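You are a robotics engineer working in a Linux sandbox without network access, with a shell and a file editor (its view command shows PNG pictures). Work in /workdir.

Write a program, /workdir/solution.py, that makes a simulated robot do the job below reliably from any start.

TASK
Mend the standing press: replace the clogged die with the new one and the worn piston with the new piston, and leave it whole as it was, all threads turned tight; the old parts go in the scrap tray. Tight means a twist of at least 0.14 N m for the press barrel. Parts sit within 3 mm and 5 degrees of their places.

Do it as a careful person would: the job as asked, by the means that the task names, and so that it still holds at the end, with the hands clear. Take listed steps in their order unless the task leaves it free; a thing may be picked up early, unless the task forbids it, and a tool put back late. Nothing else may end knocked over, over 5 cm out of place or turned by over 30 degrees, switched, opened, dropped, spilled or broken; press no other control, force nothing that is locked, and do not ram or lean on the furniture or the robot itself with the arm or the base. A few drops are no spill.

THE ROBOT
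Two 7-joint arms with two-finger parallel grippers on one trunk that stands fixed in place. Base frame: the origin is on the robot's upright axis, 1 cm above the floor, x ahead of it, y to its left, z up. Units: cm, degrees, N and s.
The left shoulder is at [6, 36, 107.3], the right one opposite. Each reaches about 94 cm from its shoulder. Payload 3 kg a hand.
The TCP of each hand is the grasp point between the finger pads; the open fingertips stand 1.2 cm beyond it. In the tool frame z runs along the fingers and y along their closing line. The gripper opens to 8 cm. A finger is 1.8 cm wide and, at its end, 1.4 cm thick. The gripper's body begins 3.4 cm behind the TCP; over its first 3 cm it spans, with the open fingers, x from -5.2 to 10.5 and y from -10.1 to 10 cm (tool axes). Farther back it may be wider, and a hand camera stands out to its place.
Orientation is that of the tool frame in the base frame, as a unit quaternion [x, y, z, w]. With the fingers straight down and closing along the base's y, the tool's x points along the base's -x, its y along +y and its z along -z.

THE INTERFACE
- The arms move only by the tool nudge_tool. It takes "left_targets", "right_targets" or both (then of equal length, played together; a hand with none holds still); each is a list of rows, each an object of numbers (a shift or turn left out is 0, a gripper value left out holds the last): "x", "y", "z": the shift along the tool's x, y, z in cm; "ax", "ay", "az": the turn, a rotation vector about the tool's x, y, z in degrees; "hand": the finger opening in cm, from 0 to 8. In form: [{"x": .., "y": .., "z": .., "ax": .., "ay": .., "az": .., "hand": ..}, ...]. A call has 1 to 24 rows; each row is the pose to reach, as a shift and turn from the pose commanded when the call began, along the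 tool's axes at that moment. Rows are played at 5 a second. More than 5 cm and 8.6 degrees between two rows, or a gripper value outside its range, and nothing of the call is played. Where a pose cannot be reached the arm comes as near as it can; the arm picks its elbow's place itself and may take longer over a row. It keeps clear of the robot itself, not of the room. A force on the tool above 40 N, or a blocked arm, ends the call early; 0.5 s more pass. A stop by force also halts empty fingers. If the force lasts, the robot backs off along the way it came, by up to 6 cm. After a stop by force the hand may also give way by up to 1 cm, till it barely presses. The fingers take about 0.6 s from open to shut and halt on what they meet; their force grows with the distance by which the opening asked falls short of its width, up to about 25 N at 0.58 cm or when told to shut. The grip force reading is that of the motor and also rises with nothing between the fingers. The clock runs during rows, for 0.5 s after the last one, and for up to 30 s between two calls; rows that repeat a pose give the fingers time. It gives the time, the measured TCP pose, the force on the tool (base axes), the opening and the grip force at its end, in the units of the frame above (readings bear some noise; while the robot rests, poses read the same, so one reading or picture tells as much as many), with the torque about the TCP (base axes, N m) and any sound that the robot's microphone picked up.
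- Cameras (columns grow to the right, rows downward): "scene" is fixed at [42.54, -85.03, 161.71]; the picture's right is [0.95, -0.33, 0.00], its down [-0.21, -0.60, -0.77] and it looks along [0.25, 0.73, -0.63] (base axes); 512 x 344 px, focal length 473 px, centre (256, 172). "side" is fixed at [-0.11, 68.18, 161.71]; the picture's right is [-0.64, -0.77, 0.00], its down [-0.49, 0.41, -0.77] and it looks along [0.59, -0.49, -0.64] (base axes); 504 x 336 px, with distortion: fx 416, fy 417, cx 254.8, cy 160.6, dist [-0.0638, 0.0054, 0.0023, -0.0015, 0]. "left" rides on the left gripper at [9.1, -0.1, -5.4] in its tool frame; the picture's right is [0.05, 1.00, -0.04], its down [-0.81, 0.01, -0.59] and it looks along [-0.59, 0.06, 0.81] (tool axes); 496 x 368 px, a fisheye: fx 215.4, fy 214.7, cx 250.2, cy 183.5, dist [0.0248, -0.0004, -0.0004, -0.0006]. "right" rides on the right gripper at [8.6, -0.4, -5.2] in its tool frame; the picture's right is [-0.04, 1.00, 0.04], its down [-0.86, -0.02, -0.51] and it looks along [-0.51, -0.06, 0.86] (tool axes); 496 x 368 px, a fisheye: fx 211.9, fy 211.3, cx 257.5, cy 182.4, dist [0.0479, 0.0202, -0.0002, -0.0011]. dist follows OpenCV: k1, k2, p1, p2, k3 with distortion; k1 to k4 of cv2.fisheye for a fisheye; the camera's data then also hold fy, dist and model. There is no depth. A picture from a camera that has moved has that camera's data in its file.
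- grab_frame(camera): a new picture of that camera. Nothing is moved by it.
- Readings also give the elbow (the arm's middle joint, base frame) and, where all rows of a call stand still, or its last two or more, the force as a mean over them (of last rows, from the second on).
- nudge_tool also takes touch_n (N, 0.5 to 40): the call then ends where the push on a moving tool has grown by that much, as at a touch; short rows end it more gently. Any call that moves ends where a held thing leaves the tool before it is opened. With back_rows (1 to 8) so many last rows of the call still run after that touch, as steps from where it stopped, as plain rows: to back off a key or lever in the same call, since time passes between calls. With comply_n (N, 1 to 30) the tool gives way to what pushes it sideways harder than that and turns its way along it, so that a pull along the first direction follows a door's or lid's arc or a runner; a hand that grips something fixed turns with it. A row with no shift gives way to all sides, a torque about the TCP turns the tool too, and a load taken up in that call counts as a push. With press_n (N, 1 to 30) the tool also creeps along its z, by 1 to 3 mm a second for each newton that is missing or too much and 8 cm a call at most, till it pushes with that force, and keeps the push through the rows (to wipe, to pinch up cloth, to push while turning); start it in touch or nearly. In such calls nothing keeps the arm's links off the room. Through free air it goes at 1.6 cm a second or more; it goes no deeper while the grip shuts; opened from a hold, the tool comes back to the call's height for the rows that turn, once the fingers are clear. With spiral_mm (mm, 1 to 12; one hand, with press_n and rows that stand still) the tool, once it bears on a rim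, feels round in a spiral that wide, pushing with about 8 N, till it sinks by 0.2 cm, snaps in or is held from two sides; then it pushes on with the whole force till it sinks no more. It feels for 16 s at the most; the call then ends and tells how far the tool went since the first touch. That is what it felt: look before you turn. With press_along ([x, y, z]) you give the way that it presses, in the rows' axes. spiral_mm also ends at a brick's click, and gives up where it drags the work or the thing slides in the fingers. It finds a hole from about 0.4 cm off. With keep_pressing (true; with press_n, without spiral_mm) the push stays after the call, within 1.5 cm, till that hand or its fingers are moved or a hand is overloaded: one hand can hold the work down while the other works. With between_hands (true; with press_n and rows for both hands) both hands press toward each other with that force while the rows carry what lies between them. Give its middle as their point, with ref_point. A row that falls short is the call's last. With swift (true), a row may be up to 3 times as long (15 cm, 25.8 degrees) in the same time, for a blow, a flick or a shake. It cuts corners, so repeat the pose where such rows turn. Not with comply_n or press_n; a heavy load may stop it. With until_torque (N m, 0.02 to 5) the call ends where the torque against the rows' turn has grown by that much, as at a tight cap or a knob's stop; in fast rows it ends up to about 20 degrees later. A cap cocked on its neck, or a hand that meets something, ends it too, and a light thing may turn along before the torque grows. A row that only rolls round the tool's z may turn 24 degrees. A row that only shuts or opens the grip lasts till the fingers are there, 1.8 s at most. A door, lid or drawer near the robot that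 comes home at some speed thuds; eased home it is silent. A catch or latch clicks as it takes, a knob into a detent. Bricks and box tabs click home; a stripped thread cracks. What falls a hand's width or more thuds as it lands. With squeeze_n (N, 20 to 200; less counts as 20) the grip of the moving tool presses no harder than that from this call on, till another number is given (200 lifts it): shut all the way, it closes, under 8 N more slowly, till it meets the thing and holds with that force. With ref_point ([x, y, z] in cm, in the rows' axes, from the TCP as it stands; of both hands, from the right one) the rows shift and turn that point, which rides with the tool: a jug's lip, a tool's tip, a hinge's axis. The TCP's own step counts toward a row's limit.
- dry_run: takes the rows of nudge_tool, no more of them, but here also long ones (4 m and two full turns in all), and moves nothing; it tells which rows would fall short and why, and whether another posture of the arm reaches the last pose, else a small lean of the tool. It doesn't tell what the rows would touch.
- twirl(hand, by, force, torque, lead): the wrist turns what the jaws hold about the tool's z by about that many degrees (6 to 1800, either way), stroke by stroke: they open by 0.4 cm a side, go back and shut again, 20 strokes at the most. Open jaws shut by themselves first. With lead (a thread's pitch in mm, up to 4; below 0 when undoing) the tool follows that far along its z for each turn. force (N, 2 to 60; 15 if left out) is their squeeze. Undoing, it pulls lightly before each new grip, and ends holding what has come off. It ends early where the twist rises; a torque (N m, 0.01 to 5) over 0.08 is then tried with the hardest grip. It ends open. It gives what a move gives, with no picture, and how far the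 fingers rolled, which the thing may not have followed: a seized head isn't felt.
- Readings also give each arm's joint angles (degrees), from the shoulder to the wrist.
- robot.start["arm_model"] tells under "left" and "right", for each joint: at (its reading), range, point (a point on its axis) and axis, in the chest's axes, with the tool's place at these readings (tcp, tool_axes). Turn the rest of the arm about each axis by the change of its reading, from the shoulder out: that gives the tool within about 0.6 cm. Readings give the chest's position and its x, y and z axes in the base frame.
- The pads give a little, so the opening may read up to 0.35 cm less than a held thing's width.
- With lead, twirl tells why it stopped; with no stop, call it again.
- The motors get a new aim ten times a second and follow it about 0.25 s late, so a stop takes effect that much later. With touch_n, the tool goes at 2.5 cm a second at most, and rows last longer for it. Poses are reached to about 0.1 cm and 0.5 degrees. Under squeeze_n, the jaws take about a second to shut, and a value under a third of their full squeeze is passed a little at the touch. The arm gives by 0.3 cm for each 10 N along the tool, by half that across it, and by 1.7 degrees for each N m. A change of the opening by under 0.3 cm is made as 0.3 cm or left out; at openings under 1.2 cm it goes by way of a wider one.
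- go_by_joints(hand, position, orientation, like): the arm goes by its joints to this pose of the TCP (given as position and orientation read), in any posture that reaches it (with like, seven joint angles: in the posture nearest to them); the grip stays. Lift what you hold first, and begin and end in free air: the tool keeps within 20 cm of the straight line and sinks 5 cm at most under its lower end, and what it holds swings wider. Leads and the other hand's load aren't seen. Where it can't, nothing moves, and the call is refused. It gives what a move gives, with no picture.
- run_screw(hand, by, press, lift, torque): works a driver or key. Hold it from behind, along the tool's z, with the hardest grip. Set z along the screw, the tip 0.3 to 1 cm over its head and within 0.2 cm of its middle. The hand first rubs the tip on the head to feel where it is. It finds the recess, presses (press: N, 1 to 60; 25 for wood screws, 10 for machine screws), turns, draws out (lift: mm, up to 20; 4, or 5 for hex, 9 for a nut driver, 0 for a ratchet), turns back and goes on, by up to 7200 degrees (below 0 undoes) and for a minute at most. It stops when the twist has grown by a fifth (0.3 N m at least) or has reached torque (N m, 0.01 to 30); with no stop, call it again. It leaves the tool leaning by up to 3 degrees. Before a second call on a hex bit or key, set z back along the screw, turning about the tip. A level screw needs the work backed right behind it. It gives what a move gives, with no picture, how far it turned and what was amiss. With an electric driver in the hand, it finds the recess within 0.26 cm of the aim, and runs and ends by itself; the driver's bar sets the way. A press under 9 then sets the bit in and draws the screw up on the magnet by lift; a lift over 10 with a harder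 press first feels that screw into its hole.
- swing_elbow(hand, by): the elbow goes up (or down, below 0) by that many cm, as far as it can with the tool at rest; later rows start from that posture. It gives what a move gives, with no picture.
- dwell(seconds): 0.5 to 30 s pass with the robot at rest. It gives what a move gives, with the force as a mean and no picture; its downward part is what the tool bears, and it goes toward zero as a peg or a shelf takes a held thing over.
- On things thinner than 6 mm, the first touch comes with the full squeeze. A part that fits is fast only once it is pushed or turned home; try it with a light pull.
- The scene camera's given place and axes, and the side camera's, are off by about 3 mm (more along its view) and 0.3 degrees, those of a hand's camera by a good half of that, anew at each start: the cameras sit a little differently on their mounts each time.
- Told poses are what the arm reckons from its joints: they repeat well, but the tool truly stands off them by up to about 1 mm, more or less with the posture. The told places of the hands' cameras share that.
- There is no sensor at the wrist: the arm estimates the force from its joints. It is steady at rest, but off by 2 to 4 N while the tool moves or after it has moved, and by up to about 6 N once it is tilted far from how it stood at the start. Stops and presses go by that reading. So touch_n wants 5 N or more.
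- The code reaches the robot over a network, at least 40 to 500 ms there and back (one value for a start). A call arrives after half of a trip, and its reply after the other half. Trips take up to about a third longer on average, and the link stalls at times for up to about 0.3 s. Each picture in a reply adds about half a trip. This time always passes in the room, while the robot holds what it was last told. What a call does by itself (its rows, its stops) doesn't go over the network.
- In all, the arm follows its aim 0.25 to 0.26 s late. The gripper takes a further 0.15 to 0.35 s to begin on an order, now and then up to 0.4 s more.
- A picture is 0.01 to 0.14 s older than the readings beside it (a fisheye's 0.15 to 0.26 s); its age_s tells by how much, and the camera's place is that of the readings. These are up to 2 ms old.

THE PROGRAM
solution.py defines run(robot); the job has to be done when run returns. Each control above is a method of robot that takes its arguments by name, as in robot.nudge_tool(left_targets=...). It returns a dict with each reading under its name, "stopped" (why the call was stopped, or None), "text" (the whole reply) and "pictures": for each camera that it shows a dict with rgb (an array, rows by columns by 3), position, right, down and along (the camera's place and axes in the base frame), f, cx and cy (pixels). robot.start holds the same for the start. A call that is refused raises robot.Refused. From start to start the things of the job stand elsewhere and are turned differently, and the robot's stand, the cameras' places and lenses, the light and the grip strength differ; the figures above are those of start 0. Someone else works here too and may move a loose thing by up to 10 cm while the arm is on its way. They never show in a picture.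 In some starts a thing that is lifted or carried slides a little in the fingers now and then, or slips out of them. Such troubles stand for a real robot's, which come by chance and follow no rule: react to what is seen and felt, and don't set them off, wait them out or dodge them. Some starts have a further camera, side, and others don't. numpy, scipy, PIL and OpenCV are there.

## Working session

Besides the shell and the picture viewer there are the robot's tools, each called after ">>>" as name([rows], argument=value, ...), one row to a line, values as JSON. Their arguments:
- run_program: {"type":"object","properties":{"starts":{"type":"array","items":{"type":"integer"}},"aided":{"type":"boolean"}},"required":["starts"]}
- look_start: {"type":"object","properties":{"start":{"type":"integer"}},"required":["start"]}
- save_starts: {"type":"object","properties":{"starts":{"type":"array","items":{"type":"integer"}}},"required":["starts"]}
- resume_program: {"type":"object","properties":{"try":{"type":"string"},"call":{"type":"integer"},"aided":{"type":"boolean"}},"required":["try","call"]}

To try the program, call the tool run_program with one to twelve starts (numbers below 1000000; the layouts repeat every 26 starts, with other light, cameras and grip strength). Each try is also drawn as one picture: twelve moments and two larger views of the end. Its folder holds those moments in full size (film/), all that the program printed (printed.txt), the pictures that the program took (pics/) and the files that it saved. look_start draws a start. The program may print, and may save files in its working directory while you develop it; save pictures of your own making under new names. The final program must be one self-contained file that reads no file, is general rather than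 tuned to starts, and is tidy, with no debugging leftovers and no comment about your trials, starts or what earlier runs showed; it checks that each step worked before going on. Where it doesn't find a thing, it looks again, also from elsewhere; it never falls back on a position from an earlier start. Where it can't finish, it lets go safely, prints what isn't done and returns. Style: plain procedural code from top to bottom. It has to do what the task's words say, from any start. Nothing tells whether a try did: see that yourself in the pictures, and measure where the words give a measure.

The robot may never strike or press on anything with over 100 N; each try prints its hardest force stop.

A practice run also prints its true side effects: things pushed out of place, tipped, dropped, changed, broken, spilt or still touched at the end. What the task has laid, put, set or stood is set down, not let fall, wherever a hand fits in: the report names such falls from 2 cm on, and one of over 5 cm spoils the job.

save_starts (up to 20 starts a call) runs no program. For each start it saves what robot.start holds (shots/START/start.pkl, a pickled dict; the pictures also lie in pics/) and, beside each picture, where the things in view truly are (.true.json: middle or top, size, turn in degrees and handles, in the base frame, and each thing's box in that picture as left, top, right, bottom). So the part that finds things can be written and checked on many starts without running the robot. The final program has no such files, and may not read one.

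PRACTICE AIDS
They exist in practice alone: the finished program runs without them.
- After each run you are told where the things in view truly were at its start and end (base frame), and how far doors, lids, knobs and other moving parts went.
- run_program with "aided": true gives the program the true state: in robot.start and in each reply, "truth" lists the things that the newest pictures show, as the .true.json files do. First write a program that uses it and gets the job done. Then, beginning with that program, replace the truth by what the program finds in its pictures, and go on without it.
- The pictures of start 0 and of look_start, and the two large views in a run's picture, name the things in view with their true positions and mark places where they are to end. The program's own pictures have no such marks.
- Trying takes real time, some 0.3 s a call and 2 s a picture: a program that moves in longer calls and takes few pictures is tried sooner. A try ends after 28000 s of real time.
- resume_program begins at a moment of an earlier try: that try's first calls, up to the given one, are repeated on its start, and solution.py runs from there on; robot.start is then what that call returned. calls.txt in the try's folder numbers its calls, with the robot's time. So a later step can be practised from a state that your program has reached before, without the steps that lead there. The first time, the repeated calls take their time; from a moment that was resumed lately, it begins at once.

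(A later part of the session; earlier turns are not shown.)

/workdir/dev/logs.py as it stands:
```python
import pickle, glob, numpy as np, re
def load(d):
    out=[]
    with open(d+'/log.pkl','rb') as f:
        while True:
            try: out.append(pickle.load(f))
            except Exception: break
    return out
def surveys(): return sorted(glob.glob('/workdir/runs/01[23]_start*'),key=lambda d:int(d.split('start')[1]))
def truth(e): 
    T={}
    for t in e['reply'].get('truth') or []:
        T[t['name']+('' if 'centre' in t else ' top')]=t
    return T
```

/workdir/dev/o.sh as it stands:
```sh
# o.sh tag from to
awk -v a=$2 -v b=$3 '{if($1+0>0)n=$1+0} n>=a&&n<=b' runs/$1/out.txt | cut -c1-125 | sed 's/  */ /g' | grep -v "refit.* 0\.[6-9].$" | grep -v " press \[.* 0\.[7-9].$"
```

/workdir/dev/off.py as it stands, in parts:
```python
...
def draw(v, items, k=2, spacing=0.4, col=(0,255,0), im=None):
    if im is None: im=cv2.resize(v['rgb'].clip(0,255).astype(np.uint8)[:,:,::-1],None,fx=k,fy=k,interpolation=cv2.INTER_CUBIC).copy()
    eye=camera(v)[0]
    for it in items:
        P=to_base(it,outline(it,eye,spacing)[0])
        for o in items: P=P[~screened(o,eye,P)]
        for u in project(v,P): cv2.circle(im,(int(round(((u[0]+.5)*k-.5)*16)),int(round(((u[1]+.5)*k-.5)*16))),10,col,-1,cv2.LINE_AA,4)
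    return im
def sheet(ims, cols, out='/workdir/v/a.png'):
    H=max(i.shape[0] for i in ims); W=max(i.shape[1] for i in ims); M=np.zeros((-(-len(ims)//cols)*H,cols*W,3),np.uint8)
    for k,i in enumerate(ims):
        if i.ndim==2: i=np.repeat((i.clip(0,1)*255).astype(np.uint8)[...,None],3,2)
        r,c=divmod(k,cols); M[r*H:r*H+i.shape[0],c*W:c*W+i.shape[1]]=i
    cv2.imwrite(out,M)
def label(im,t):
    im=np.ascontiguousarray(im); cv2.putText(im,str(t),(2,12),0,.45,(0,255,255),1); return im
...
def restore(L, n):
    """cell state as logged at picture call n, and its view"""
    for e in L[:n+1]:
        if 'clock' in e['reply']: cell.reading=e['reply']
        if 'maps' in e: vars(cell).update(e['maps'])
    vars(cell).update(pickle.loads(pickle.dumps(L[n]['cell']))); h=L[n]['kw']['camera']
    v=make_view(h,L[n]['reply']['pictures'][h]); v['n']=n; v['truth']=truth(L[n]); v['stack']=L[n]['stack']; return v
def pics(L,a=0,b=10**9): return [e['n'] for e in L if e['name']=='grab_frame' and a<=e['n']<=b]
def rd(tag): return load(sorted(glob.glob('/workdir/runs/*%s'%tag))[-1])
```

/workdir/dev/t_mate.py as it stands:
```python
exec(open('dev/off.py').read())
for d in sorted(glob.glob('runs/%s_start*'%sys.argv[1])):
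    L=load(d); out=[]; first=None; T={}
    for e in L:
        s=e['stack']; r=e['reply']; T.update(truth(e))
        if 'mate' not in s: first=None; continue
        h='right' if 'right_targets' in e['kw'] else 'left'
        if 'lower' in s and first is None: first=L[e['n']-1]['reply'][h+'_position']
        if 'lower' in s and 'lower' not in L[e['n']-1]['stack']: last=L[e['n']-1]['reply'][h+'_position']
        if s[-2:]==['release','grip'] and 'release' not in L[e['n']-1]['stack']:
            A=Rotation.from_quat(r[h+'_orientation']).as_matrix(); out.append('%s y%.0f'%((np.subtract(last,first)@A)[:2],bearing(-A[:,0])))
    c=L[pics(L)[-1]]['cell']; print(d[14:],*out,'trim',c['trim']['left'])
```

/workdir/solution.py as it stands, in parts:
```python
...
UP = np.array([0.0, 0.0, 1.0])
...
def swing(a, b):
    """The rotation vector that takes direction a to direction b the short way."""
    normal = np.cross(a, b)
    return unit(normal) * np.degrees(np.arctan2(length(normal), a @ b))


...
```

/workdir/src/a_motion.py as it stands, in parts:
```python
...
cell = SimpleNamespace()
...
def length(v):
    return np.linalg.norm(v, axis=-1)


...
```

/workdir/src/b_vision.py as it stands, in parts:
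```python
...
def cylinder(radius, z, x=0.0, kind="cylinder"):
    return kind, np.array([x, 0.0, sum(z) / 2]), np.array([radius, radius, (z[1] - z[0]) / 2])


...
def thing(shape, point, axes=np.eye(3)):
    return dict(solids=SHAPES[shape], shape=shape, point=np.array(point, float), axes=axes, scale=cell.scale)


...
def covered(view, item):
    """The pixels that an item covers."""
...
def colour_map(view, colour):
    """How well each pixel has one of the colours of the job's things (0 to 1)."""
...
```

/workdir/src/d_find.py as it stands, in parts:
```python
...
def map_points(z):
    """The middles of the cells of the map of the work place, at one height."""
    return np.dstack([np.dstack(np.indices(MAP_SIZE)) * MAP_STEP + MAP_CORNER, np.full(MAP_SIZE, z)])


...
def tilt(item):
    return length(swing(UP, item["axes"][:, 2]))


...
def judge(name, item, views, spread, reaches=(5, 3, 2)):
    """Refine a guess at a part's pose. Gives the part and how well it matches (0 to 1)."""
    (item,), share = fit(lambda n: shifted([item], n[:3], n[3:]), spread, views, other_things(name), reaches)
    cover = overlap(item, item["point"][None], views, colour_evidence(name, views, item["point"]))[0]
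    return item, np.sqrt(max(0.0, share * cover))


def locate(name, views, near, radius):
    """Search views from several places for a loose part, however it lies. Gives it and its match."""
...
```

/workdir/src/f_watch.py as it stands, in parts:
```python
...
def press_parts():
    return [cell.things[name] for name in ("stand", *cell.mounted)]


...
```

```bash
cd /workdir && sh dev/o.sh 018_start117 0 200 | cut -c1-200 | head -40; python - <<'E'
exec(open('dev/off.py').read())
L=rd('018_start117'); print([(n,L[n]['stack'][1:]) for n in pics(L,0,75)])
E
```

```text
1 == survey t0
35 lower left -> 0.18
36 feel left -> 0.18
52 find_tray -> [ 75. -20.5 73.86] t0
52 locate block -> [75.7 24.8 73.83] t0 0.81
52 locate new piston -> [93.75 15.03 75.34] t96 0.52
52 locate new die -> [81.59 19.69 74.55] t0 0.64
52 locate block -> [75.7 24.8 73.83] t0 0.81
63 locate new piston -> [94.11 15.13 75.12] t91 0.45
64 == seek new piston t132
72 locate new piston -> [94.03 15.03 75.17] t96 0.47
81 locate new piston -> [94.03 15.13 75.16] t91 0.45
91 locate new piston -> [89.64 18.04 78.72] t96 0.49
100 locate new piston -> [94.1 15.08 75.1 ] t91 0.45
112 locate new piston -> [ 95.82 -23.77 75.12] t93 0.40
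121 locate new piston -> [ 93.51 -22.89 77.52] t175 0.38
132 locate new piston -> [93.77 14.91 75.41] t98 0.47
141 locate new piston -> [94.45 15.22 75.31] t90 0.43
155 locate new piston -> [55.11 37.8 75.71] t93 0.31
171 locate new piston -> [ 92.97 -20.26 75.12] t93 0.43
181 locate new piston -> [ 92.54 -20.31 75.37] t93 0.40
Stopped, as the new piston is nowhere to be seen. Not done: survey, put_aside bar, scrap worn piston, unscrew barrel, put_asi
[(3, ['first_sight', 'look']), (6, ['first_sight', 'look']), (10, ['look_from', 'look']), (13, ['look_from', 'look']), (16, ['look_from', 'look']), (19, ['look_from', 'look']), (22, ['look_from', 'look']), (25, ['look_from', 'look']), (28, ['look_from', 'look']), (31, ['look_from', 'look']), (40, ['look_from', 'look']), (43, ['look_from', 'look']), (46, ['look_from', 'look']), (49, ['look_from', 'look']), (52, ['look_from', 'look']), (57, ['study', 'views_round', 'look']), (60, ['study', 'views_round', 'look']), (63, ['study', 'views_round', 'look']), (66, ['seek', 'views_round', 'look']), (69, ['seek', 'views_round', 'look']), (72, ['seek', 'views_round', 'look']), (75, ['seek', 'study', 'views_round', 'look'])]
```

```bash
cd /workdir && python - <<'E'
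exec(open('dev/off.py').read())
L=rd('018_start117'); ims=[]
vs=[restore(L,n) for n in (25,28,31,19,22,57)]
for v in vs: ims.append(label(draw(v,list(cell.things.values()),1,.6),v['n']))
for v in vs: ims.append(colour_map(v,'white'))
sheet(ims,3)
E
```

```text
(no output)
```

View /workdir/v/a.png

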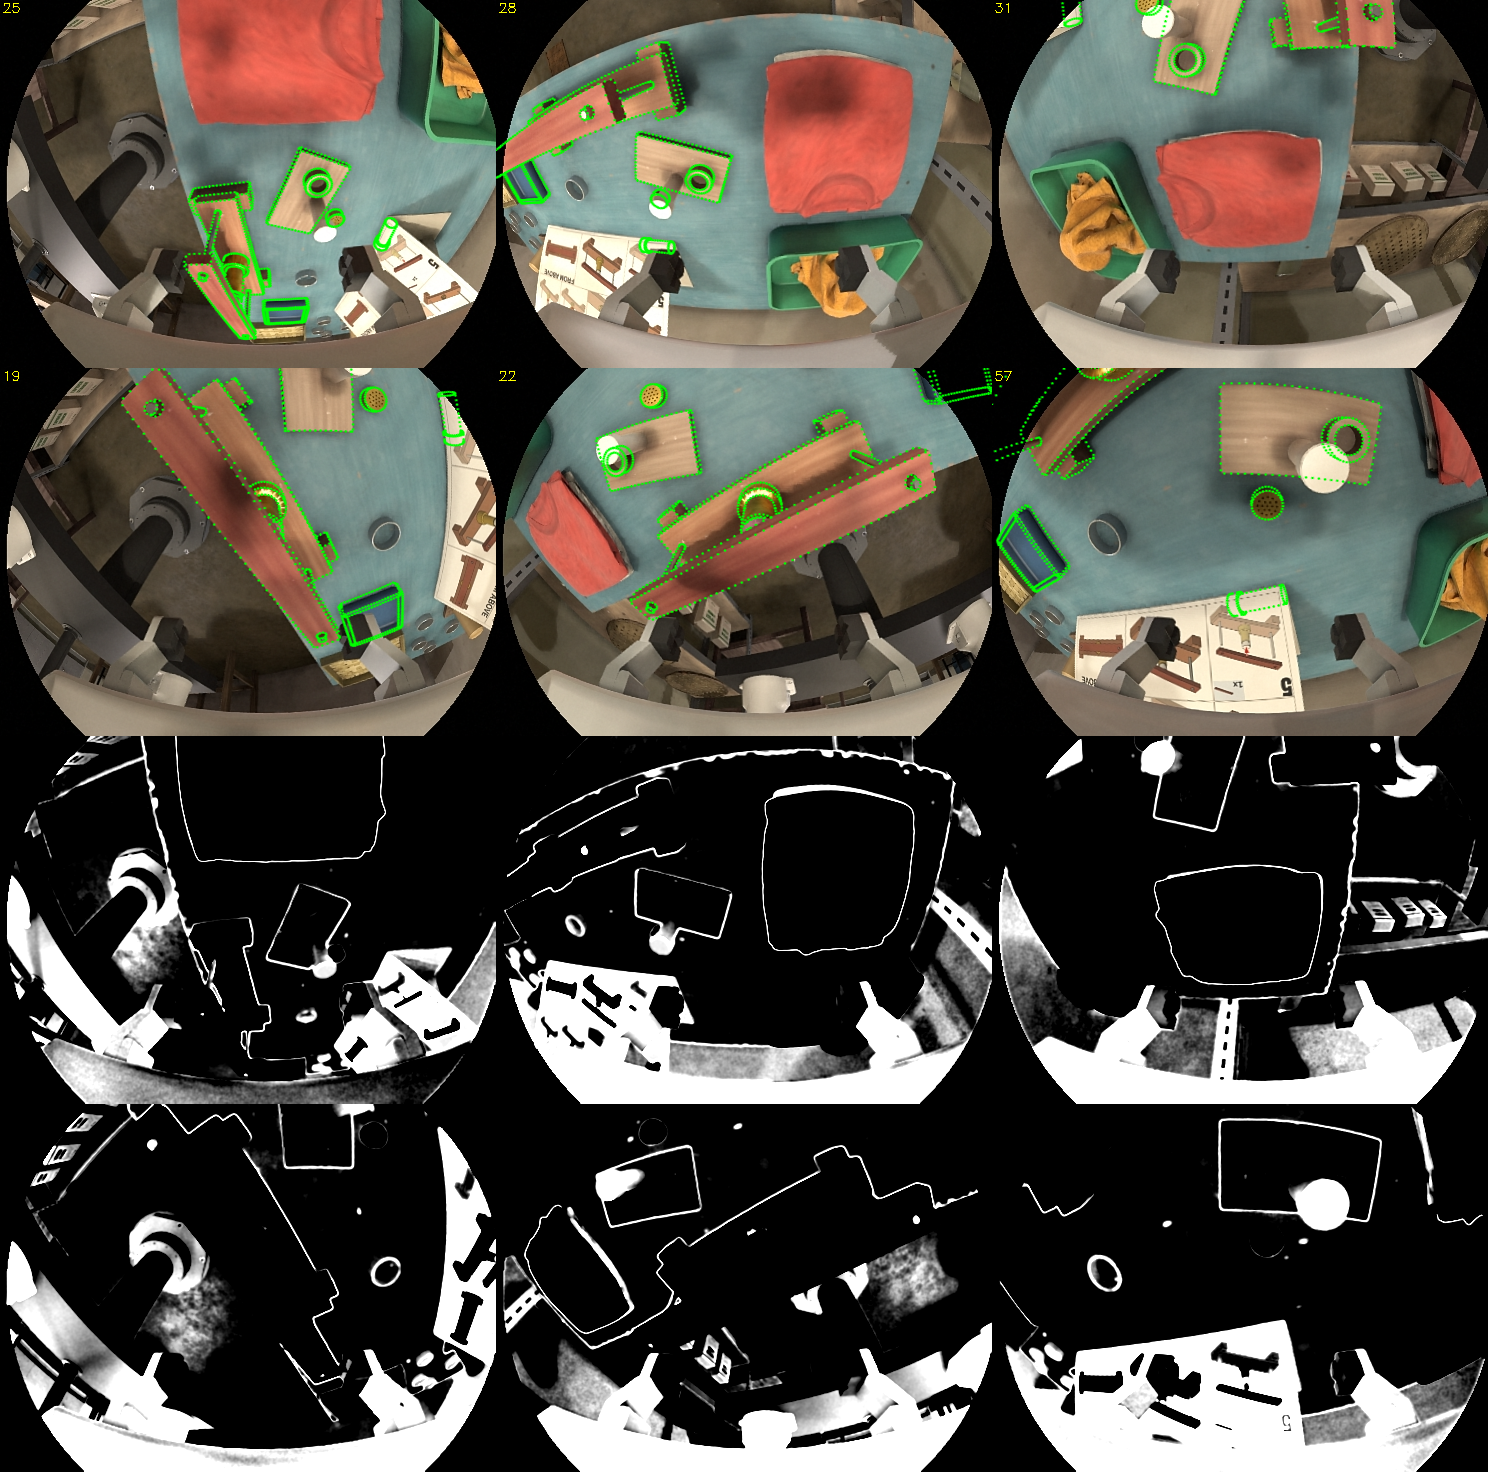

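```bash
cd /workdir && cat dev/t_parts.py; ls runs | tr '\n' ' '; du -sh runs; df -h . | tail -1
```

```text
exec(open('dev/off.py').read())
import time
def setup(d):
    L=load(d); T=reset(L); V=views_of(L); P=list(true_press(T).values())
    Q,sh=fit(lambda n:shifted(P,[n[0],n[1],0],UP*n[2]),[1,1,3],V[5:12],trim_spread=[.2,.2,.3,.2,.2,.2],spacing=.6)
    fit(lambda n:Q,[],V[2:5],trim_spread=[.2]*6,spacing=.6)
    cell.things=dict(zip(('stand','bar','barrel','worn piston'),Q))
    cell.lost=[]; cell.mounted=[]
    return L,T,V
if __name__=='__main__':
  ims=[];maps=[]
  for d in surveys():
    if len(sys.argv)>1 and d[-2:] not in sys.argv[1:]: continue
    L,T,V=setup(d); print(d[-2:],end=' '); t=time.time()
    tr=find_tray(V[2:4]+V[5:7]); tt=T['scrap tray top']
    if tr: cell.things['tray']=tr
    map_clutter(V[2:4]+V[5:12])
    for name in ('block','new piston','new die','block'):
        it,sc=locate(name,V[9:12]+V[7:9],cell.things['stand']['point'],45)
        tt=T[name if name!='block' else 'spares block']
        if it is None: print('|',name,'NONE',end=' '); continue
        cell.things[name]=it
        if name=='block': print('blk%.0f %.2f'%(wrap(bearing(it['axes'][:,0])-tt['yaw']),sc),end=' '); continue
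        print('|',(it['point']-tt['centre'])[:2 if name=='block' else 3],'t%.0f/%d %.2f'%(np.degrees(np.arccos(it['axes'][2,2].clip(-1,1))),tt['tilt'],sc),end=' ')
    map_clutter(V[2:4]+V[5:12]); print('%.0fs'%(time.time()-t))
    pickle.dump(cell.__dict__,open('/workdir/dev/cell%s.pkl'%d[-2:],'wb'))
    ims.append(label(draw(V[10],[cell.things[k] for k in ('new piston','new die','block') if k in cell.things],1,.5)[20:250,110:390],d[-2:]))
    m=cv2.applyColorMap((np.sqrt(cell.clutter[0]/30)*255).astype(np.uint8),cv2.COLORMAP_JET); m[cell.bare]=255; c=map_points(cell.table)
    for it in cell.things.values():
        for z in (.3,1.8,4): m[distance(it,c+z*UP)<0]=(0,0,0)
    m[np.abs(length((c-SHOULDER['left'])[...,:2])-79)<.25]=(255,0,255)
    maps.append(label(m[::-1,::-1],d[-2:]))
  sheet(ims,6); sheet(maps,5,'v/b.png')
003_start0 004_start0 005_start0 006_start0 007_start0 008_start0 009_start0 010_start0 011_start0 012_start26 012_start27 012_start28 012_start29 012_start30 012_start31 012_start32 012_start33 012_start34 012_start35 012_start36 012_start37 013_start38 013_start39 013_start41 013_start42 013_start43 013_start44 013_start45 013_start46 013_start47 013_start48 013_start49 013_start51 014_start3 015_start3 015_start6 016_start11 016_start2 016_start20 016_start22 016_start3 016_start4 016_start6 016_start9 017_start10 017_start11 017_start17 017_start2 017_start20 017_start22 017_start3 017_start4 017_start6 017_start8 018_start105 018_start109 018_start113 018_start116 018_start117 018_start118 018_start122 018_start123 018_start124 018_start125 018_start127 018_start128 3.1G	runs
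/dev/vda        252G  4.6G   77G   6% /
```

```bash
cd /workdir && cat > dev/t_white.py <<'E'
exec(open('dev/off.py').read())
import os
for d in sorted(glob.glob('runs/01[678]_*')):
    L=load(d); T={}
    for e in L[:60][::-1]: T.update(truth(e))
    ns=pics(L,0,60); last=[n for n in ns if L[n]['stack'][1]=='look_from'][-1]
    left=[n for n in ns if L[n]['stack'][1]=='look_from' and L[n]['kw']['camera']=='left']
    vs=[restore(L,n) for n in left[-5:]]; restore(L,[n for n in pics(L) if n>last][0])
    it=thing('piston',T['new piston']['centre']); out=[]
    for name,sol,oth in (('stem',dict(it,solids=[cylinder(1.19,(-1.8,2.15))]),[dict(it,solids=it['solids'][1:])]),('head',dict(it,solids=it['solids'][1:]),[]),('block',cell.things.get('block'),[it])):
        X=[]
        for v in vs:
            m=ndimage.binary_erosion(covered(v,sol),iterations=2)&(v['clear']>0)
            for o in oth+press_parts(): m&=~ndimage.binary_dilation(covered(v,o),iterations=2)
            c=np.mean(cell.casts['left'],0); r=v['red']-c[0]; b=v['blue']-c[1]; t=colour_map(v,'table'); l=v['light']-np.average(v['light'],weights=t*v['clear']+1e-6)
            X.append(np.c_[(r-b)[m],(r+b)[m],l[m],colour_map(v,'white')[m]])
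        X=np.vstack(X)
        if len(X): out.append('%s w%s p%.2f l%s m%.2f'%(name,np.percentile(X[:,0],[10,90]),np.median(X[:,1]),np.percentile(X[:,2],[10,90]),X[:,3].mean()))
    print(d[5:],*out); del L
E
python dev/t_white.py
```

```text
016_start11 stem w[-0.03  0.16] p-0.02 l[-0.2   0.17] m0.86 head w[-0.17 -0.01] p0.04 l[0.33 0.65] m1.00 block w[0.16 0.29] p-0.01 l[-0.4   0.21] m0.12
016_start2 stem w[-0.21  0.05] p-0.00 l[-0.12  0.83] m0.90 head w[-0.46  0.04] p-0.02 l[0.03 0.83] m0.61 block w[0.17 0.28] p0.03 l[-0.07  0.54] m0.13
016_start20 stem w[-0.27 -0.02] p-0.01 l[-0.75  0.76] m0.77 head w[-0.44 -0.02] p-0.02 l[0.02 0.81] m0.60 block w[0.21 0.31] p-0.04 l[-0.13  0.38] m0.01
016_start22 stem w[-0.34 -0.  ] p-0.02 l[-0.55  0.61] m0.81 head w[-0.45 -0.03] p-0.04 l[-0.12  0.73] m0.63 block w[0.16 0.24] p0.01 l[-0.02  0.53] m0.17
016_start3 stem w[-0.28 -0.01] p-0.02 l[-0.36  0.2 ] m0.78 head w[-0.04  0.03] p-0.03 l[0.27 0.79] m1.00 block w[0.21 0.35] p-0.02 l[-0.33  0.35] m0.02
016_start4 stem w[-0.13 -0.04] p0.02 l[-0.07  0.76] m0.96 head w[-0.53 -0.09] p0.02 l[0.22 0.72] m0.70 block w[0.16 0.24] p-0.02 l[0.19 0.64] m0.12
016_start6 stem w[-0.03  0.14] p0.01 l[-0.14  0.21] m0.89 head w[-0.08  0.01] p-0.07 l[0.17 0.69] m1.00 block w[0.15 0.34] p0.02 l[-0.41  0.26] m0.12
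016_start9 stem w[-0.01  0.05] p-0.01 l[0.09 0.49] m0.99 head w[-0.02  0.  ] p-0.02 l[0.51 0.87] m1.00 block w[0.22 0.3 ] p0.00 l[-0.19  0.27] m0.02
017_start10 stem w[-0.39 -0.03] p0.02 l[-0.34  0.92] m0.83 head w[-0.64 -0.02] p0.02 l[0.04 0.96] m0.58 block w[0.18 0.38] p0.00 l[-0.18  0.42] m0.05
017_start11 stem w[-0.04  0.2 ] p-0.02 l[-0.2   0.18] m0.79 head w[-0.17 -0.01] p0.06 l[0.31 0.58] m1.00 block w[0.16 0.28] p-0.01 l[-0.41  0.21] m0.13
017_start17 stem w[-0.13 -0.06] p0.03 l[-0.08  0.53] m0.96 head w[-0.4  -0.06] p0.05 l[0.1  0.59] m0.64 block w[0.12 0.26] p-0.02 l[-0.36  0.28] m0.42
017_start2 stem w[-0.18  0.05] p-0.00 l[-0.17  0.89] m0.91 head w[-0.46  0.05] p-0.02 l[0.02 0.87] m0.61 block w[0.17 0.28] p0.03 l[-0.06  0.54] m0.13
017_start20 stem w[-0.29 -0.02] p-0.01 l[-0.73  0.76] m0.77 head w[-0.44 -0.02] p-0.02 l[0.02 0.81] m0.61 block w[0.22 0.31] p-0.04 l[-0.12  0.38] m0.01
017_start22 stem w[-0.34 -0.02] p-0.02 l[-0.56  0.58] m0.83 head w[-0.45 -0.01] p-0.04 l[-0.13  0.75] m0.64 block w[0.15 0.24] p0.01 l[-0.01  0.53] m0.18
017_start3 stem w[-0.26 -0.01] p-0.02 l[-0.32  0.21] m0.81 head w[-0.04  0.03] p-0.03 l[0.28 0.79] m1.00 block w[0.21 0.35] p-0.02 l[-0.32  0.34] m0.02
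017_start4 stem w[-0.13 -0.04] p0.02 l[-0.03  0.76] m0.97 head w[-0.53 -0.09] p0.02 l[0.22 0.73] m0.70 block w[0.16 0.24] p-0.02 l[0.19 0.64] m0.12
017_start6 stem w[-0.03  0.14] p0.01 l[-0.14  0.2 ] m0.89 head w[-0.08  0.  ] p-0.08 l[0.18 0.61] m1.00 block w[0.15 0.34] p0.02 l[-0.4   0.26] m0.13
017_start8 stem w[-0.11  0.07] p-0.00 l[-0.14  0.27] m0.99 head w[-0.27 -0.07] p-0.08 l[0.47 0.76] m0.35 block w[0.2  0.47] p0.04 l[-0.43  0.36] m0.03
018_start105 stem w[-0.15 -0.04] p-0.02 l[-0.28  0.2 ] m0.98 head w[-0.02  0.02] p-0.01 l[0.26 0.62] m1.00 block w[0.19 0.26] p0.04 l[-0.08  0.31] m0.04
018_start109 stem w[-0.11 -0.01] p0.01 l[0.11 0.52] m0.99 head w[-0.18 -0.06] p-0.04 l[0.59 0.83] m0.99 block w[0.22 0.36] p-0.02 l[-0.25  0.34] m0.04
018_start113 stem w[-0.04  0.03] p0.02 l[0.13 0.51] m1.00 head w[-0.15 -0.03] p0.01 l[0.57 0.9 ] m1.00 block w[0.18 0.26] p0.00 l[-0.11  0.35] m0.07
018_start116 stem w[-0.04  0.14] p-0.01 l[0.09 0.39] m0.91 head w[-0.1  0. ] p-0.01 l[0.5  0.81] m1.00 block w[0.22 0.33] p0.03 l[-0.22  0.35] m0.02
018_start117 stem w[0.07 0.24] p-0.00 l[-0.3   0.11] m0.32 head w[-0.18  0.1 ] p-0.03 l[0.01 0.77] m0.95 block w[0.23 0.3 ] p-0.01 l[-0.21  0.37] m0.01
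018_start118 stem w[-0.16  0.  ] p-0.01 l[-0.41  0.16] m0.96 head w[-0.08 -0.01] p0.00 l[0.24 0.64] m1.00 block w[0.18 0.29] p0.07 l[-0.25  0.27] m0.07
018_start122 stem w[-0.01  0.22] p-0.01 l[-0.28  0.27] m0.67 head w[-0.07  0.05] p0.00 l[0.15 0.84] m0.97 block w[0.17 0.26] p0.01 l[-0.3   0.31] m0.08
018_start123 stem w[0.02 0.24] p-0.02 l[0.05 0.52] m0.77 head w[-0.03  0.06] p-0.03 l[0.58 1.02] m0.99 block w[0.27 0.39] p-0.02 l[-0.08  0.44] m0.02
018_start124 stem w[-0.29 -0.  ] p-0.01 l[-0.61  0.59] m0.80 head w[-0.42 -0.01] p0.00 l[-0.02  0.7 ] m0.64 block w[0.17 0.26] p0.03 l[-0.21  0.27] m0.09
018_start125 stem w[-0.2   0.01] p-0.02 l[-0.15  0.36] m0.96 head w[-0.01  0.05] p-0.00 l[0.44 0.89] m1.00 block w[0.2  0.46] p0.07 l[-0.25  0.47] m0.02
018_start127 stem w[-0.12  0.15] p-0.02 l[-0.16  0.34] m0.89 head w[-0.1  -0.02] p0.03 l[0.31 0.92] m1.00 block w[0.16 0.33] p-0.02 l[-0.2   0.44] m0.15
018_start128 stem w[-0.1   0.04] p0.01 l[0.05 0.36] m1.00 head w[-0.09  0.03] p-0.01 l[0.45 0.82] m1.00 block w[0.14 0.3 ] p0.03 l[-0.16  0.41] m0.20
```

```bash
cd /workdir && cat > dev/t_rank.py <<'E'
exec(open('dev/off.py').read())
import time
_s=strongest
def strongest(scores,count,apart):
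    global PK
    if scores.ndim==3: PK=[(map_points(0)[p[1:]][:2],scores[p]) for p in _s(scores,30,apart)]
    return _s(scores,count,apart)
for d in sorted(g for a in sys.argv[1:] for g in glob.glob('runs/%s*'%a)):
    L=load(d); T={}
    for e in L[:60][::-1]: T.update(truth(e))
    ns=pics(L,0,60); last=[n for n in ns if L[n]['stack'][1]=='look_from'][-1]
    left=[n for n in ns if L[n]['stack'][1]=='look_from' and L[n]['kw']['camera']=='left']
    vs=[restore(L,n) for n in left[-5:]]; restore(L,[n for n in pics(L) if n>last][0]); out=[]
    for k in ('new piston','new die'): cell.things.pop(k,None)
    for name in ('new piston','new die'):
        t=time.time(); it,m=locate(name,vs,cell.things['stand']['point'],45); cell.things[name]=it
        r=[k for k,(p,s) in enumerate(PK) if length(p-T[name]['centre'][:2])<3.5]
        out.append('rank %s %s err %.2f m %.2f %.0fs'%(r[:1],np.array([s for p,s in PK[:max(3,(r or [0])[0]+1)]]),length(it['point']-T[name]['centre']),m,time.time()-t))
    print(d[5:],*out); del L
E
python dev/t_rank.py 018
```

```text
018_start105 rank [0] [0.54 0.46 0.45] err 0.08 m 0.81 4s rank [0] [0.53 0.38 0.38] err 0.14 m 0.83 3s
018_start109 rank [0] [0.52 0.43 0.38] err 0.09 m 0.78 3s rank [2] [0.4  0.4  0.35] err 0.12 m 0.71 3s
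018_start113 rank [0] [0.52 0.44 0.44] err 0.14 m 0.75 3s rank [0] [0.57 0.3  0.29] err 0.13 m 0.81 3s
018_start116 rank [0] [0.54 0.51 0.41] err 0.12 m 0.76 3s rank [0] [0.49 0.39 0.33] err 0.13 m 0.77 3s
018_start117 rank [0] [0.54 0.49 0.45] err 19.98 m 0.47 3s rank [0] [0.44 0.41 0.21] err 0.05 m 0.64 3s
018_start118 rank [0] [0.55 0.49 0.39] err 0.09 m 0.77 3s rank [1] [0.41 0.38 0.28] err 0.21 m 0.75 3s
018_start122 rank [0] [0.52 0.47 0.44] err 0.07 m 0.72 3s rank [0] [0.52 0.3  0.3 ] err 0.11 m 0.84 3s
018_start123 rank [0] [0.55 0.47 0.46] err 0.11 m 0.75 3s rank [0] [0.45 0.28 0.24] err 0.10 m 0.81 4s
018_start124 rank [0] [0.51 0.51 0.47] err 0.17 m 0.80 3s rank [0] [0.56 0.42 0.36] err 0.11 m 0.78 4s
018_start125 rank [0] [0.54 0.52 0.48] err 0.10 m 0.79 3s rank [0] [0.57 0.34 0.31] err 0.15 m 0.88 5s
018_start127 rank [0] [0.53 0.41 0.4 ] err 0.10 m 0.69 3s rank [0] [0.56 0.35 0.29] err 0.13 m 0.85 4s
018_start128 rank [0] [0.53 0.49 0.47] err 0.19 m 0.82 4s rank [0] [0.56 0.39 0.34] err 0.17 m 0.88 4s
```

```bash
cd /workdir && cat > /tmp/t.py <<'E'
exec(open('dev/off.py').read())
L=rd('018_start117')
vs=[restore(L,n) for n in (25,28,31,19,22)]; restore(L,57)
for k in ('new piston','new die'): cell.things.pop(k,None)
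_o=overlap
def overlap(item,places,*a):
    r=_o(item,places,*a)
    if r.max()>.3 or len(places)==1: print(len(places),places[r.argmax()],'t%.0f'%tilt(item),'%.2f'%r.max())
    return r
print(locate('new piston',vs,cell.things['stand']['point'],45)[1])
T=truth(L[57]); print(T['new piston'],T['spares block'])
print(judge('new piston',thing('piston',T['new piston']['centre']),vs,[.1]*6)[1])
E
python /tmp/t.py
```

```text
4864 [77.64 24.14 79.55] t0 0.48
4608 [79.29 23.81 81.86] t90 0.36
4608 [79.29 24.47 81.53] t90 0.35
4608 [78.3  24.47 81.53] t90 0.35
4608 [77.31 23.81 81.53] t90 0.38
4608 [76.98 22.16 81.86] t90 0.39
4608 [77.31 24.8  81.2 ] t90 0.39
4608 [76.98 24.8  81.2 ] t90 0.36
4608 [76.32 24.8  81.86] t90 0.36
4608 [79.62 23.48 81.86] t90 0.37
4608 [79.62 24.14 81.53] t90 0.39
4608 [79.62 24.47 81.2 ] t90 0.36
4608 [78.63 24.8  81.2 ] t90 0.36
4608 [77.64 24.47 81.53] t90 0.38
4608 [77.64 25.13 81.53] t90 0.39
4608 [77.31 25.13 80.87] t90 0.40
4608 [76.32 25.79 81.53] t90 0.39
4608 [75.66 25.46 81.53] t90 0.39
4608 [75.33 24.8  81.86] t90 0.40
4864 [77.64 23.81 81.2 ] t0 0.46
2560 [ 92.96 -22.    77.49] t0 0.46
3328 [ 93.95 -19.69  75.87] t90 0.46
3328 [ 93.95 -19.36  75.87] t90 0.46
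3328 [ 93.95 -19.03  75.87] t90 0.47
3328 [ 93.95 -19.36  75.54] t90 0.48
3328 [ 92.63 -18.7   75.54] t90 0.48
3328 [ 92.96 -20.35  75.54] t90 0.53
3328 [ 93.29 -22.    76.2 ] t90 0.55
3328 [ 93.95 -20.68  76.2 ] t90 0.52
3328 [ 93.95 -19.69  76.53] t90 0.48
3328 [ 93.95 -19.03  76.53] t90 0.47
3328 [ 93.95 -18.7   76.2 ] t90 0.46
3328 [ 93.95 -18.7   76.2 ] t90 0.47
3328 [ 93.95 -18.7   76.2 ] t90 0.49
3328 [ 93.29 -19.03  75.54] t90 0.47
3328 [ 92.63 -19.69  75.54] t90 0.56
3328 [ 93.29 -22.    75.87] t90 0.54
3328 [ 91.97 -17.38  77.19] t90 0.51
3328 [ 93.95 -20.35  76.2 ] t90 0.47
2560 [ 93.29 -22.    77.49] t0 0.47
2560 [91.5   9.   78.48] t0 0.45
2560 [96.45 13.29 75.4 ] t90 0.44
2560 [95.79 13.29 75.4 ] t90 0.46
2560 [95.13 13.62 75.4 ] t90 0.45
2560 [93.15 11.31 75.4 ] t90 0.48
2560 [93.48 12.96 75.4 ] t90 0.54
2560 [93.48 13.62 75.4 ] t90 0.49
2560 [93.81 13.62 75.4 ] t90 0.45
2560 [91.5   9.   78.37] t90 0.47
2560 [92.16  9.   78.37] t90 0.51
2560 [96.45 13.29 75.4 ] t90 0.47
2560 [96.12 13.29 75.4 ] t90 0.47
2560 [95.13 13.95 75.73] t90 0.46
2560 [93.48 11.97 75.4 ] t90 0.46
2560 [93.15 10.98 75.4 ] t90 0.51
2560 [93.48 13.95 75.4 ] t90 0.52
2560 [93.48 13.95 75.4 ] t90 0.47
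2560 [91.5   9.   78.37] t90 0.49
2560 [91.83  9.   78.37] t90 0.51
2560 [91.5   9.   79.14] t0 0.45
4096 [ 86.31 -26.    81.18] t0 0.38
4864 [ 85.32 -26.    78.54] t90 0.32
4864 [ 85.65 -26.    78.54] t90 0.32
4864 [ 85.65 -26.    78.87] t90 0.33
4864 [ 85.32 -26.    79.53] t90 0.35
4864 [ 85.98 -26.    79.53] t90 0.42
4864 [ 86.31 -26.    79.86] t90 0.42
4864 [ 87.63 -26.    79.53] t90 0.38
4864 [ 86.64 -26.    77.55] t90 0.34
4864 [ 86.31 -26.    77.88] t90 0.33
4864 [ 85.65 -26.    78.21] t90 0.32
4864 [ 85.98 -26.    78.54] t90 0.32
4864 [ 86.31 -26.    78.54] t90 0.32
4864 [ 86.64 -26.    78.87] t90 0.36
4864 [ 86.64 -25.67  79.2 ] t90 0.43
4864 [ 84.99 -21.05  80.85] t90 0.42
4864 [ 86.97 -26.    77.22] t90 0.39
4864 [ 86.31 -26.    77.55] t90 0.36
4864 [ 85.98 -26.    77.88] t90 0.34
4096 [ 86.64 -26.    81.18] t0 0.38
1 [ 92.78 -20.09  75.25] t94 0.55
1 [ 93.63 -22.13  76.17] t88 0.53
1 [93.66 13.23 75.39] t89 0.54
1 [ 93.37 -22.3   75.94] t94 0.51
1 [ 93.2  -20.25  75.71] t91 0.52
1 [93.88 13.52 75.17] t93 0.53
0.4716717976574955
{'name': 'new piston', 'centre': [77.3, 24.1, 78.7], 'size': [3.1, 3.1, 7.3], 'yaw': -74.0, 'tilt': 0, 'foot_top_z': [75.1, 82.4]} {'name': 'spares block', 'centre': [75.7, 24.8, 75.3], 'size': [14.7, 8.4, 2.9], 'yaw': -109.0, 'tilt': 0, 'foot_top_z': [73.8, 76.8]}
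1 [77.34 24.14 78.73] t0 0.56
0.6449609871626435
```

```bash
cd /workdir && for s in 105 118; do echo == $s; grep -n "== tighten" runs/018_start$s/out.txt | head -1; sed -n '/== tighten/,/== install new piston/p' runs/018_start$s/out.txt | grep -v "lower left\|stroke\| press \[\|refit" | tr -s ' ' | cut -c1-150 | head -32; done; python dev/t_mate.py 018 | cut -c1-200
```

```text
== 105
74:332 == tighten barrel t543
332 == tighten barrel t543
332 == install barrel t543
332 == pick barrel left lean0 c0.0 t543
342 grasp [-0.02 -0. 3.76] p-0.0 w3.10 true [-0.08 -0.08 3.7 ] 0
344 == mate barrel t562
348 check_grasp -> 0.00
348 grasp [-0.02 -0. 3.76] p-0.0 w3.10 true [-0.02 -0.04 3.64] 0
402 check_grasp -> 0.00
402 grasp [-0.02 -0. 3.76] p-0.0 w3.10 true [ 0.02 -0.11 3.67] 0
451 check_grasp -> 0.00
451 grasp [-0.02 -0. 3.76] p-0.0 w3.10 true [ 0.1 -0.09 3.69] 1
501 check_grasp -> 0.00
501 grasp [-0.02 -0. 3.76] p-0.0 w3.10 true [ 0.03 -0.08 3.7 ] 1
522 == put_aside barrel t783
522 == set_down t783
526 check_grasp -> 0.00
526 grasp [-0.02 -0. 3.76] p-0.0 w3.10 true [ 0.15 -0.12 3.68] 1
535 == pick barrel left lean0 c0.1 t803
543 grasp [0.04 0. 3.73] p0.2 w3.07 true [ 0.08 -0.03 3.67] 0
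545 == mate barrel t817
549 check_grasp -> 0.00
549 grasp [0.04 0. 3.73] p0.2 w3.07 true [ 0.02 -0.1 3.6 ] 0
658 feel left -> -0.00
659 == install new piston t988
== 118
78:322 == tighten barrel t541
322 == tighten barrel t541
322 == install barrel t541
322 == pick barrel left lean0 c0.0 t541
335 grasp [0.01 0. 3.63] p0.1 w2.94 true [-0.02 -0.11 3.6 ] 0
337 == mate barrel t562
341 check_grasp -> 0.00
341 grasp [0.01 0. 3.63] p0.1 w2.94 true [-0.02 -0.08 3.62] 0
395 check_grasp -> 0.00
395 grasp [0.01 0. 3.63] p0.1 w2.94 true [ 0.02 -0.14 3.59] 0
440 check_grasp -> 0.40
440 grasp [ 0.14 -0. 3.41] p2.8 w2.94 true [ 0.06 -0.1 3.49] 1
491 check_grasp -> 0.25
491 grasp [ 0.25 -0. 3.47] p5.1 w2.94 true [ 0.17 -0.04 3.49] 0
505 == put_aside barrel t774
505 == set_down t774
509 check_grasp -> 0.00
509 grasp [ 0.25 -0. 3.47] p5.1 w2.94 true [ 0.15 -0.04 3.58] 2
518 == pick barrel left lean0 c0.0 t792
529 grasp [0.01 0. 3.63] p0.2 w3.00 true [-0.1 -0.04 3.6 ] 0
531 == mate barrel t808
535 check_grasp -> 0.00
535 grasp [0.01 0. 3.63] p0.2 w3.00 true [-0.05 -0.08 3.61] 0
662 feel left -> -0.01
663 == install new piston t998
105 [0. 0.] y-50 [0. 0.] y-50 [0. 0.] y-50 [0. 0.] y-110 trim [ 0.21 -0.03 -0.41 -0.13  0.14  0.05]
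109 [-0.08  0.07] y-61 [0. 0.] y-61 [0. 0.] y-58 [0. 0.] y-98 trim [ 0.06 -0.27 -0.35 -0.03  0.32  0.06]
113 [0. 0.] y-47 [0. 0.] y-47 [0. 0.] y-47 [0. 0.] y-107 trim [ 0.21  0.04 -0.26  0.1   0.17 -0.16]
116 [0. 0.] y-50 [0. 0.] y-50 [0. 0.] y-50 trim [-0.   -0.06  0.31 -0.18  0.29  0.  ]
117 trim [ 0.1  -0.2  -0.18 -0.22  0.13  0.04]
118 [-0.11 -0.03] y-42 [-0.15 -0.16] y-42 [0. 0.] y-42 [0. 0.] y-72 trim [-0.02 -0.11  0.03 -0.08  0.32 -0.16]
122 [0. 0.] y-46 [0. 0.] y-46 [0. 0.] y-48 [0. 0.] y-78 trim [-0.2   0.01  0.11  0.12  0.16 -0.17]
123 [0. 0.] y-46 [0. 0.] y-46 [0. 0.] y-46 [0.13 0.11] y-116 trim [ 0.   -0.08  0.04 -0.01  0.22 -0.03]
124 [0. 0.] y-42 [0. 0.] y-43 [0. 0.] y-42 [0. 0.] y-72 trim [-0.07 -0.1  -0.06 -0.02  0.14 -0.09]
125 [-0.19 -0.15] y-33 [0.06 0.11] y-33 [0. 0.] y-38 [ 0.23 -0.03] y-78 trim [ 0.01 -0.2  -0.08 -0.03  0.21 -0.02]
127 [0. 0.] y-39 [-0.19  0.02] y-39 [0. 0.] y-39 [0. 0.] y-79 trim [-0.27 -0.1   0.08 -0.03  0.11  0.19]
128 [0. 0.] y-53 [0. 0.] y-43 [0. 0.] y-43 [0. 0.] y-93 trim [ 0.04 -0.03 -0.41 -0.06  0.13  0.25]
```

```bash
cd /workdir && cat > dev/t_peck.py <<'E'
exec(open('dev/off.py').read())
L=rd(sys.argv[1]); a,b=map(int,sys.argv[2].split('-')); part=sys.argv[3]; T={}; first=None
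for k,e in enumerate(L[:b]):
    T.update(truth(e))
    if k<a: continue
    if 'lower' in e['stack'] and 'mate' in e['stack'] and 'lower' not in L[k+1]['stack']:
        r=e['reply']; p=np.array(r['left_position']); A=Rotation.from_quat(r['left_orientation']).as_matrix()
        if first is None: first=p
        print(k,'tcp',(p-first)@A,'F',np.array(r['left_force'])@A,'true',((np.array(T[part]['centre'])-T['press stand']['centre'])@A)[:2],'z %.1f'%(T[part]['centre'][2]-T['press stand']['foot_top_z'][0]),'t',T[part]['tilt'],'die',((np.array(T['new die']['centre'])-T['press stand']['centre'])@A)[:2],T['new die']['tilt'],T['press stand']['centre'][:2])
E
python dev/t_peck.py 018_start105 344-565 "press barrel"; sh dev/o.sh 018_start105 344 560 | grep "press \["
```

```text
355 tcp [0. 0. 0.] F [ 0.23 -0.72  0.61] true [-0.01 -0.15] z 9.0 t 0 die [-0.01  0.01] 0 [72.4, 3.9]
362 tcp [-0.03  0.12 -0.  ] F [ 0.04 -1.42  0.51] true [-0.07  0.07] z 9.0 t 0 die [0.   0.01] 0 [72.4, 3.9]
369 tcp [ 0.2   0.08 -0.  ] F [ 0.46 -1.45  1.8 ] true [ 0.14 -0.01] z 9.0 t 0 die [0.   0.01] 0 [72.4, 3.9]
376 tcp [ 0.06  0.19 -0.01] F [ 0.66 -1.69  1.69] true [0.01 0.15] z 9.0 t 0 die [ 0.01 -0.01] 0 [72.4, 3.9]
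383 tcp [ 0.06 -0.03 -0.01] F [-1.92 -0.21  1.31] true [ 0.06 -0.08] z 9.0 t 0 die [0.01 0.  ] 0 [72.4, 3.9]
390 tcp [ 0.06  0.19 -0.01] F [0.63 0.02 1.3 ] true [0.08 0.07] z 9.0 t 0 die [-0.01 -0.  ] 0 [72.4, 3.9]
397 tcp [ 0.11 -0.02 -0.01] F [ 0.33 -1.3   0.9 ] true [ 0.13 -0.15] z 9.0 t 0 die [0.01 0.01] 0 [72.4, 3.9]
409 tcp [-0.12  0.23  0.  ] F [-0.85  0.06  1.2 ] true [-0.13  0.16] z 9.0 t 0 die [ 0.   -0.01] 0 [72.4, 3.9]
413 tcp [-0.09  0.01  0.04] F [ 0.33 -0.24  1.2 ] true [-0.07 -0.07] z 9.0 t 1 die [-0.  0.] 0 [72.4, 3.9]
420 tcp [ 0.19  0.18 -0.01] F [ 1.04 -0.29  0.8 ] true [0.22 0.05] z 9.0 t 1 die [-0.  0.] 0 [72.4, 3.9]
427 tcp [ 0.18 -0.01  0.  ] F [ 0.4 -1.1  1.7] true [ 0.21 -0.09] z 9.0 t 1 die [-0.  0.] 0 [72.4, 3.9]
432 tcp [-0.18  0.04  0.05] F [-0.55  1.11  1.7 ] true [-0.14  0.01] z 9.0 t 1 die [-0.01 -0.  ] 0 [72.4, 3.9]
439 tcp [ 0.24  0.02 -0.01] F [-0.13 -0.64  1.3 ] true [ 0.28 -0.02] z 9.0 t 1 die [-0.01 -0.01] 0 [72.4, 3.9]
446 tcp [0.09 0.28 0.01] F [-0.55 -1.67  2.39] true [0.09 0.21] z 9.0 t 1 die [ 0.   -0.01] 0 [72.4, 3.9]
458 tcp [ 0.08 -0.11 -0.01] F [-0.43 -1.03  0.5 ] true [ 0.13 -0.15] z 9.0 t 1 die [ 0.   -0.01] 0 [72.4, 3.9]
465 tcp [-0.    0.3   0.02] F [-0.39 -1.23  1.21] true [0.09 0.2 ] z 9.0 t 1 die [0.   0.02] 0 [72.4, 3.9]
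472 tcp [-0.03 -0.03 -0.01] F [ 0.58 -0.81  2.11] true [-0.01 -0.15] z 9.0 t 1 die [0.   0.02] 0 [72.4, 3.9]
479 tcp [0.14 0.29 0.01] F [ 0.59 -1.6  -0.81] true [0.16 0.28] z 9.0 t 0 die [ 0.01 -0.01] 0 [72.4, 3.9]
484 tcp [ 0.16 -0.05  0.01] F [ 1.73 -1.42  1.6 ] true [ 0.21 -0.09] z 9.0 t 1 die [0. 0.] 0 [72.4, 3.9]
490 tcp [-0.19  0.16  0.01] F [ 0.6  -0.41  2.5 ] true [-0.14  0.01] z 9.0 t 1 die [0. 0.] 0 [72.4, 3.9]
496 tcp [-0.19 -0.01  0.01] F [-0.35 -0.68  2.8 ] true [-0.15 -0.13] z 9.0 t 1 die [-0.  0.] 0 [72.4, 3.9]
508 tcp [ 0.35  0.21 -0.01] F [-0.5  -0.03  2.1 ] true [0.43 0.11] z 9.0 t 1 die [0. 0.] 0 [72.4, 3.9]
512 tcp [0.28 0.01 0.01] F [0.8  0.29 0.2 ] true [ 0.35 -0.1 ] z 9.0 t 1 die [0. 0.] 0 [72.4, 3.9]
519 tcp [-0.22  0.1   0.07] F [-0.34 -0.68  0.6 ] true [-0.14  0.01] z 9.0 t 1 die [-0.    0.01] 0 [72.4, 3.9]
553 tcp [0.05 0.1  0.42] F [ 0.45 -0.53 -1.1 ] true [-0. -0.] z 8.6 t 0 die [0.09 0.07] 0 [72.4, 3.9]
```

```bash
cd /workdir && grep -l spiral runs/*/solution.py | tr '\n' ' '; python - <<'E'
exec(open('dev/off.py').read())
L=rd('018_start105'); p0=np.array(L[553]['reply']['left_position'])
for k in list(range(349,371))+list(range(550,555)):
    e=L[k]; r=e['reply']; p=np.array(r['left_position']); A=Rotation.from_quat(r['left_orientation']).as_matrix(); row=e['kw']['left_targets'][-1]
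    print(k,e['stack'][3:-1],len(e['kw']['left_targets']),'row',np.array([row[c] for c in 'xyz']),'at',(p-p0)@A,'lean',swing(-UP,A[:,2])[:2],np.array(r['left_joint angles']))
E
```

```text
runs/009_start0/solution.py runs/010_start0/solution.py runs/011_start0/solution.py 349 ['move'] 1 row [0.02 0.02 0.48] at [ 0.05  0.01 -3.02] lean [-0.01  0.26] [ 20.7  45.5   6.8  77.7  -5.6  57.3 -20.6]
350 ['move'] 14 row [-0.02 -0.01  2.07] at [ 0.05  0.01 -0.92] lean [-0.11  0.3 ] [ 20.7  47.3   6.7  77.7  -5.7  55.5 -20.6]
351 ['settle'] 1 row [-0.02 -0.01 -0.01] at [-0.01 -0.02 -0.91] lean [ 0.21 -0.1 ] [ 21.   47.2   6.5  78.   -6.1  55.2 -20.7]
352 ['settle'] 1 row [ 0.01  0.01 -0.01] at [ 0.01  0.02 -0.91] lean [ 0.21 -0.1 ] [ 20.9  47.2   6.5  78.   -6.1  55.1 -20.7]
353 ['settle'] 1 row [ 0.   -0.01 -0.01] at [ 0.01  0.02 -0.94] lean [ 0.21 -0.1 ] [ 21.   47.1   6.4  78.   -6.   55.2 -20.3]
354 ['settle'] 1 row [ 0.   -0.01  0.  ] at [ 0.01  0.02 -0.94] lean [ 0.21 -0.1 ] [ 21.   47.1   6.5  78.   -6.   55.2 -20.2]
355 ['lower', 'move'] 13 row [ 0.   -0.01  1.  ] at [-0.05 -0.1  -0.42] lean [-0.07  0.41] [ 20.9  47.8   6.7  77.6  -5.8  55.2 -20.4]
356 ['move'] 2 row [ 0.   -0.   -0.46] at [ 0.03 -0.08 -0.87] lean [-0.11  0.3 ] [ 20.8  47.3   6.7  77.8  -5.8  55.5 -20.5]
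357 ['move'] 1 row [-0.08  0.09 -0.06] at [-0.09  0.05 -0.9 ] lean [-0.19 -0.42] [ 20.7  47.2   6.7  78.1  -6.   54.6 -20.9]
358 ['settle'] 1 row [-0.   -0.02 -0.02] at [-0.07  0.06 -0.97] lean [ 0.21 -0.1 ] [ 20.9  47.4   6.6  77.6  -6.2  55.4 -20.7]
359 ['settle'] 1 row [-0.01 -0.03  0.02] at [-0.08 -0.01 -0.95] lean [ 0.21 -0.1 ] [ 21.   47.2   6.6  77.8  -6.2  55.3 -20.7]
360 ['settle'] 1 row [-0.01  0.01  0.01] at [-0.12  0.01 -1.  ] lean [-0.26 -0.01] [ 20.7  47.3   6.8  77.7  -5.8  55.3 -20.7]
361 ['settle'] 1 row [ 0.01 -0.    0.03] at [-0.11  0.04 -0.89] lean [-0.26 -0.01] [ 20.7  47.4   6.7  77.7  -5.8  55.2 -20.7]
362 ['lower', 'move'] 13 row [ 0.01 -0.02  0.98] at [-0.08  0.02 -0.42] lean [-0.21  0.1 ] [ 20.8  47.8   6.7  77.6  -5.8  54.9 -20.6]
363 ['move'] 2 row [-0.   -0.   -0.46] at [-0.11 -0.   -0.83] lean [-0.26 -0.01] [ 20.7  47.4   6.8  77.7  -5.8  55.1 -20.7]
364 ['move'] 2 row [ 0.21 -0.01 -0.08] at [ 0.1  -0.04 -0.98] lean [0.14 0.31] [ 20.8  47.1   6.6  77.9  -6.   55.6 -20.5]
365 ['settle'] 1 row [0.01 0.02 0.02] at [ 0.12 -0.01 -0.93] lean [ 0.46 -0.09] [ 21.1  47.    6.4  78.3  -6.3  55.2 -20.2]
366 ['settle'] 1 row [-0.    0.01 -0.  ] at [ 0.15 -0.02 -0.89] lean [ 0.06 -0.41] [ 20.8  46.7   6.6  78.9  -6.1  54.4 -20.4]
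367 ['settle'] 1 row [-0.02  0.01 -0.02] at [ 0.15 -0.02 -0.91] lean [-0.21  0.1 ] [ 20.6  46.9   6.8  78.5  -5.8  54.9 -20.7]
368 ['settle'] 1 row [-0.02  0.01 -0.01] at [ 0.15 -0.01 -0.92] lean [-0.21  0.1 ] [ 20.6  46.9   6.8  78.5  -5.8  54.9 -20.7]
369 ['lower', 'move'] 13 row [-0.02  0.    0.99] at [ 0.15 -0.01 -0.42] lean [-0.21  0.1 ] [ 20.6  47.4   6.8  78.5  -5.8  54.5 -20.7]
370 ['move'] 2 row [-0.   -0.   -0.46] at [ 0.13 -0.02 -0.79] lean [-0.21  0.1 ] [ 20.6  47.    6.8  78.5  -5.8  54.8 -20.7]
550 ['move'] 1 row [ 0.01 -0.01  0.45] at [-0.06  0.01 -3.02] lean [-0.3  -0.11] [ 19.4  45.6   8.5  77.8  -7.   57.  -20.4]
551 ['move'] 14 row [ 0.01 -0.    2.08] at [-0.07 -0.02 -0.9 ] lean [-0.3  -0.11] [ 19.5  47.3   8.3  78.   -7.2  55.  -20.3]
552 ['lower', 'move'] 13 row [0.02 0.01 1.  ] at [0. 0. 0.] lean [-0.3  -0.11] [ 19.6  48.1   8.2  78.1  -7.3  54.2 -20.2]
553 ['lower', 'move'] 5 row [-0.02  0.    0.36] at [0. 0. 0.] lean [-0.3  -0.11] [ 19.6  48.    8.3  78.2  -7.3  54.1 -20.2]Traceback (most recent call last):
  File "<stdin>", line 5, in <module>
KeyError: 'x'
```

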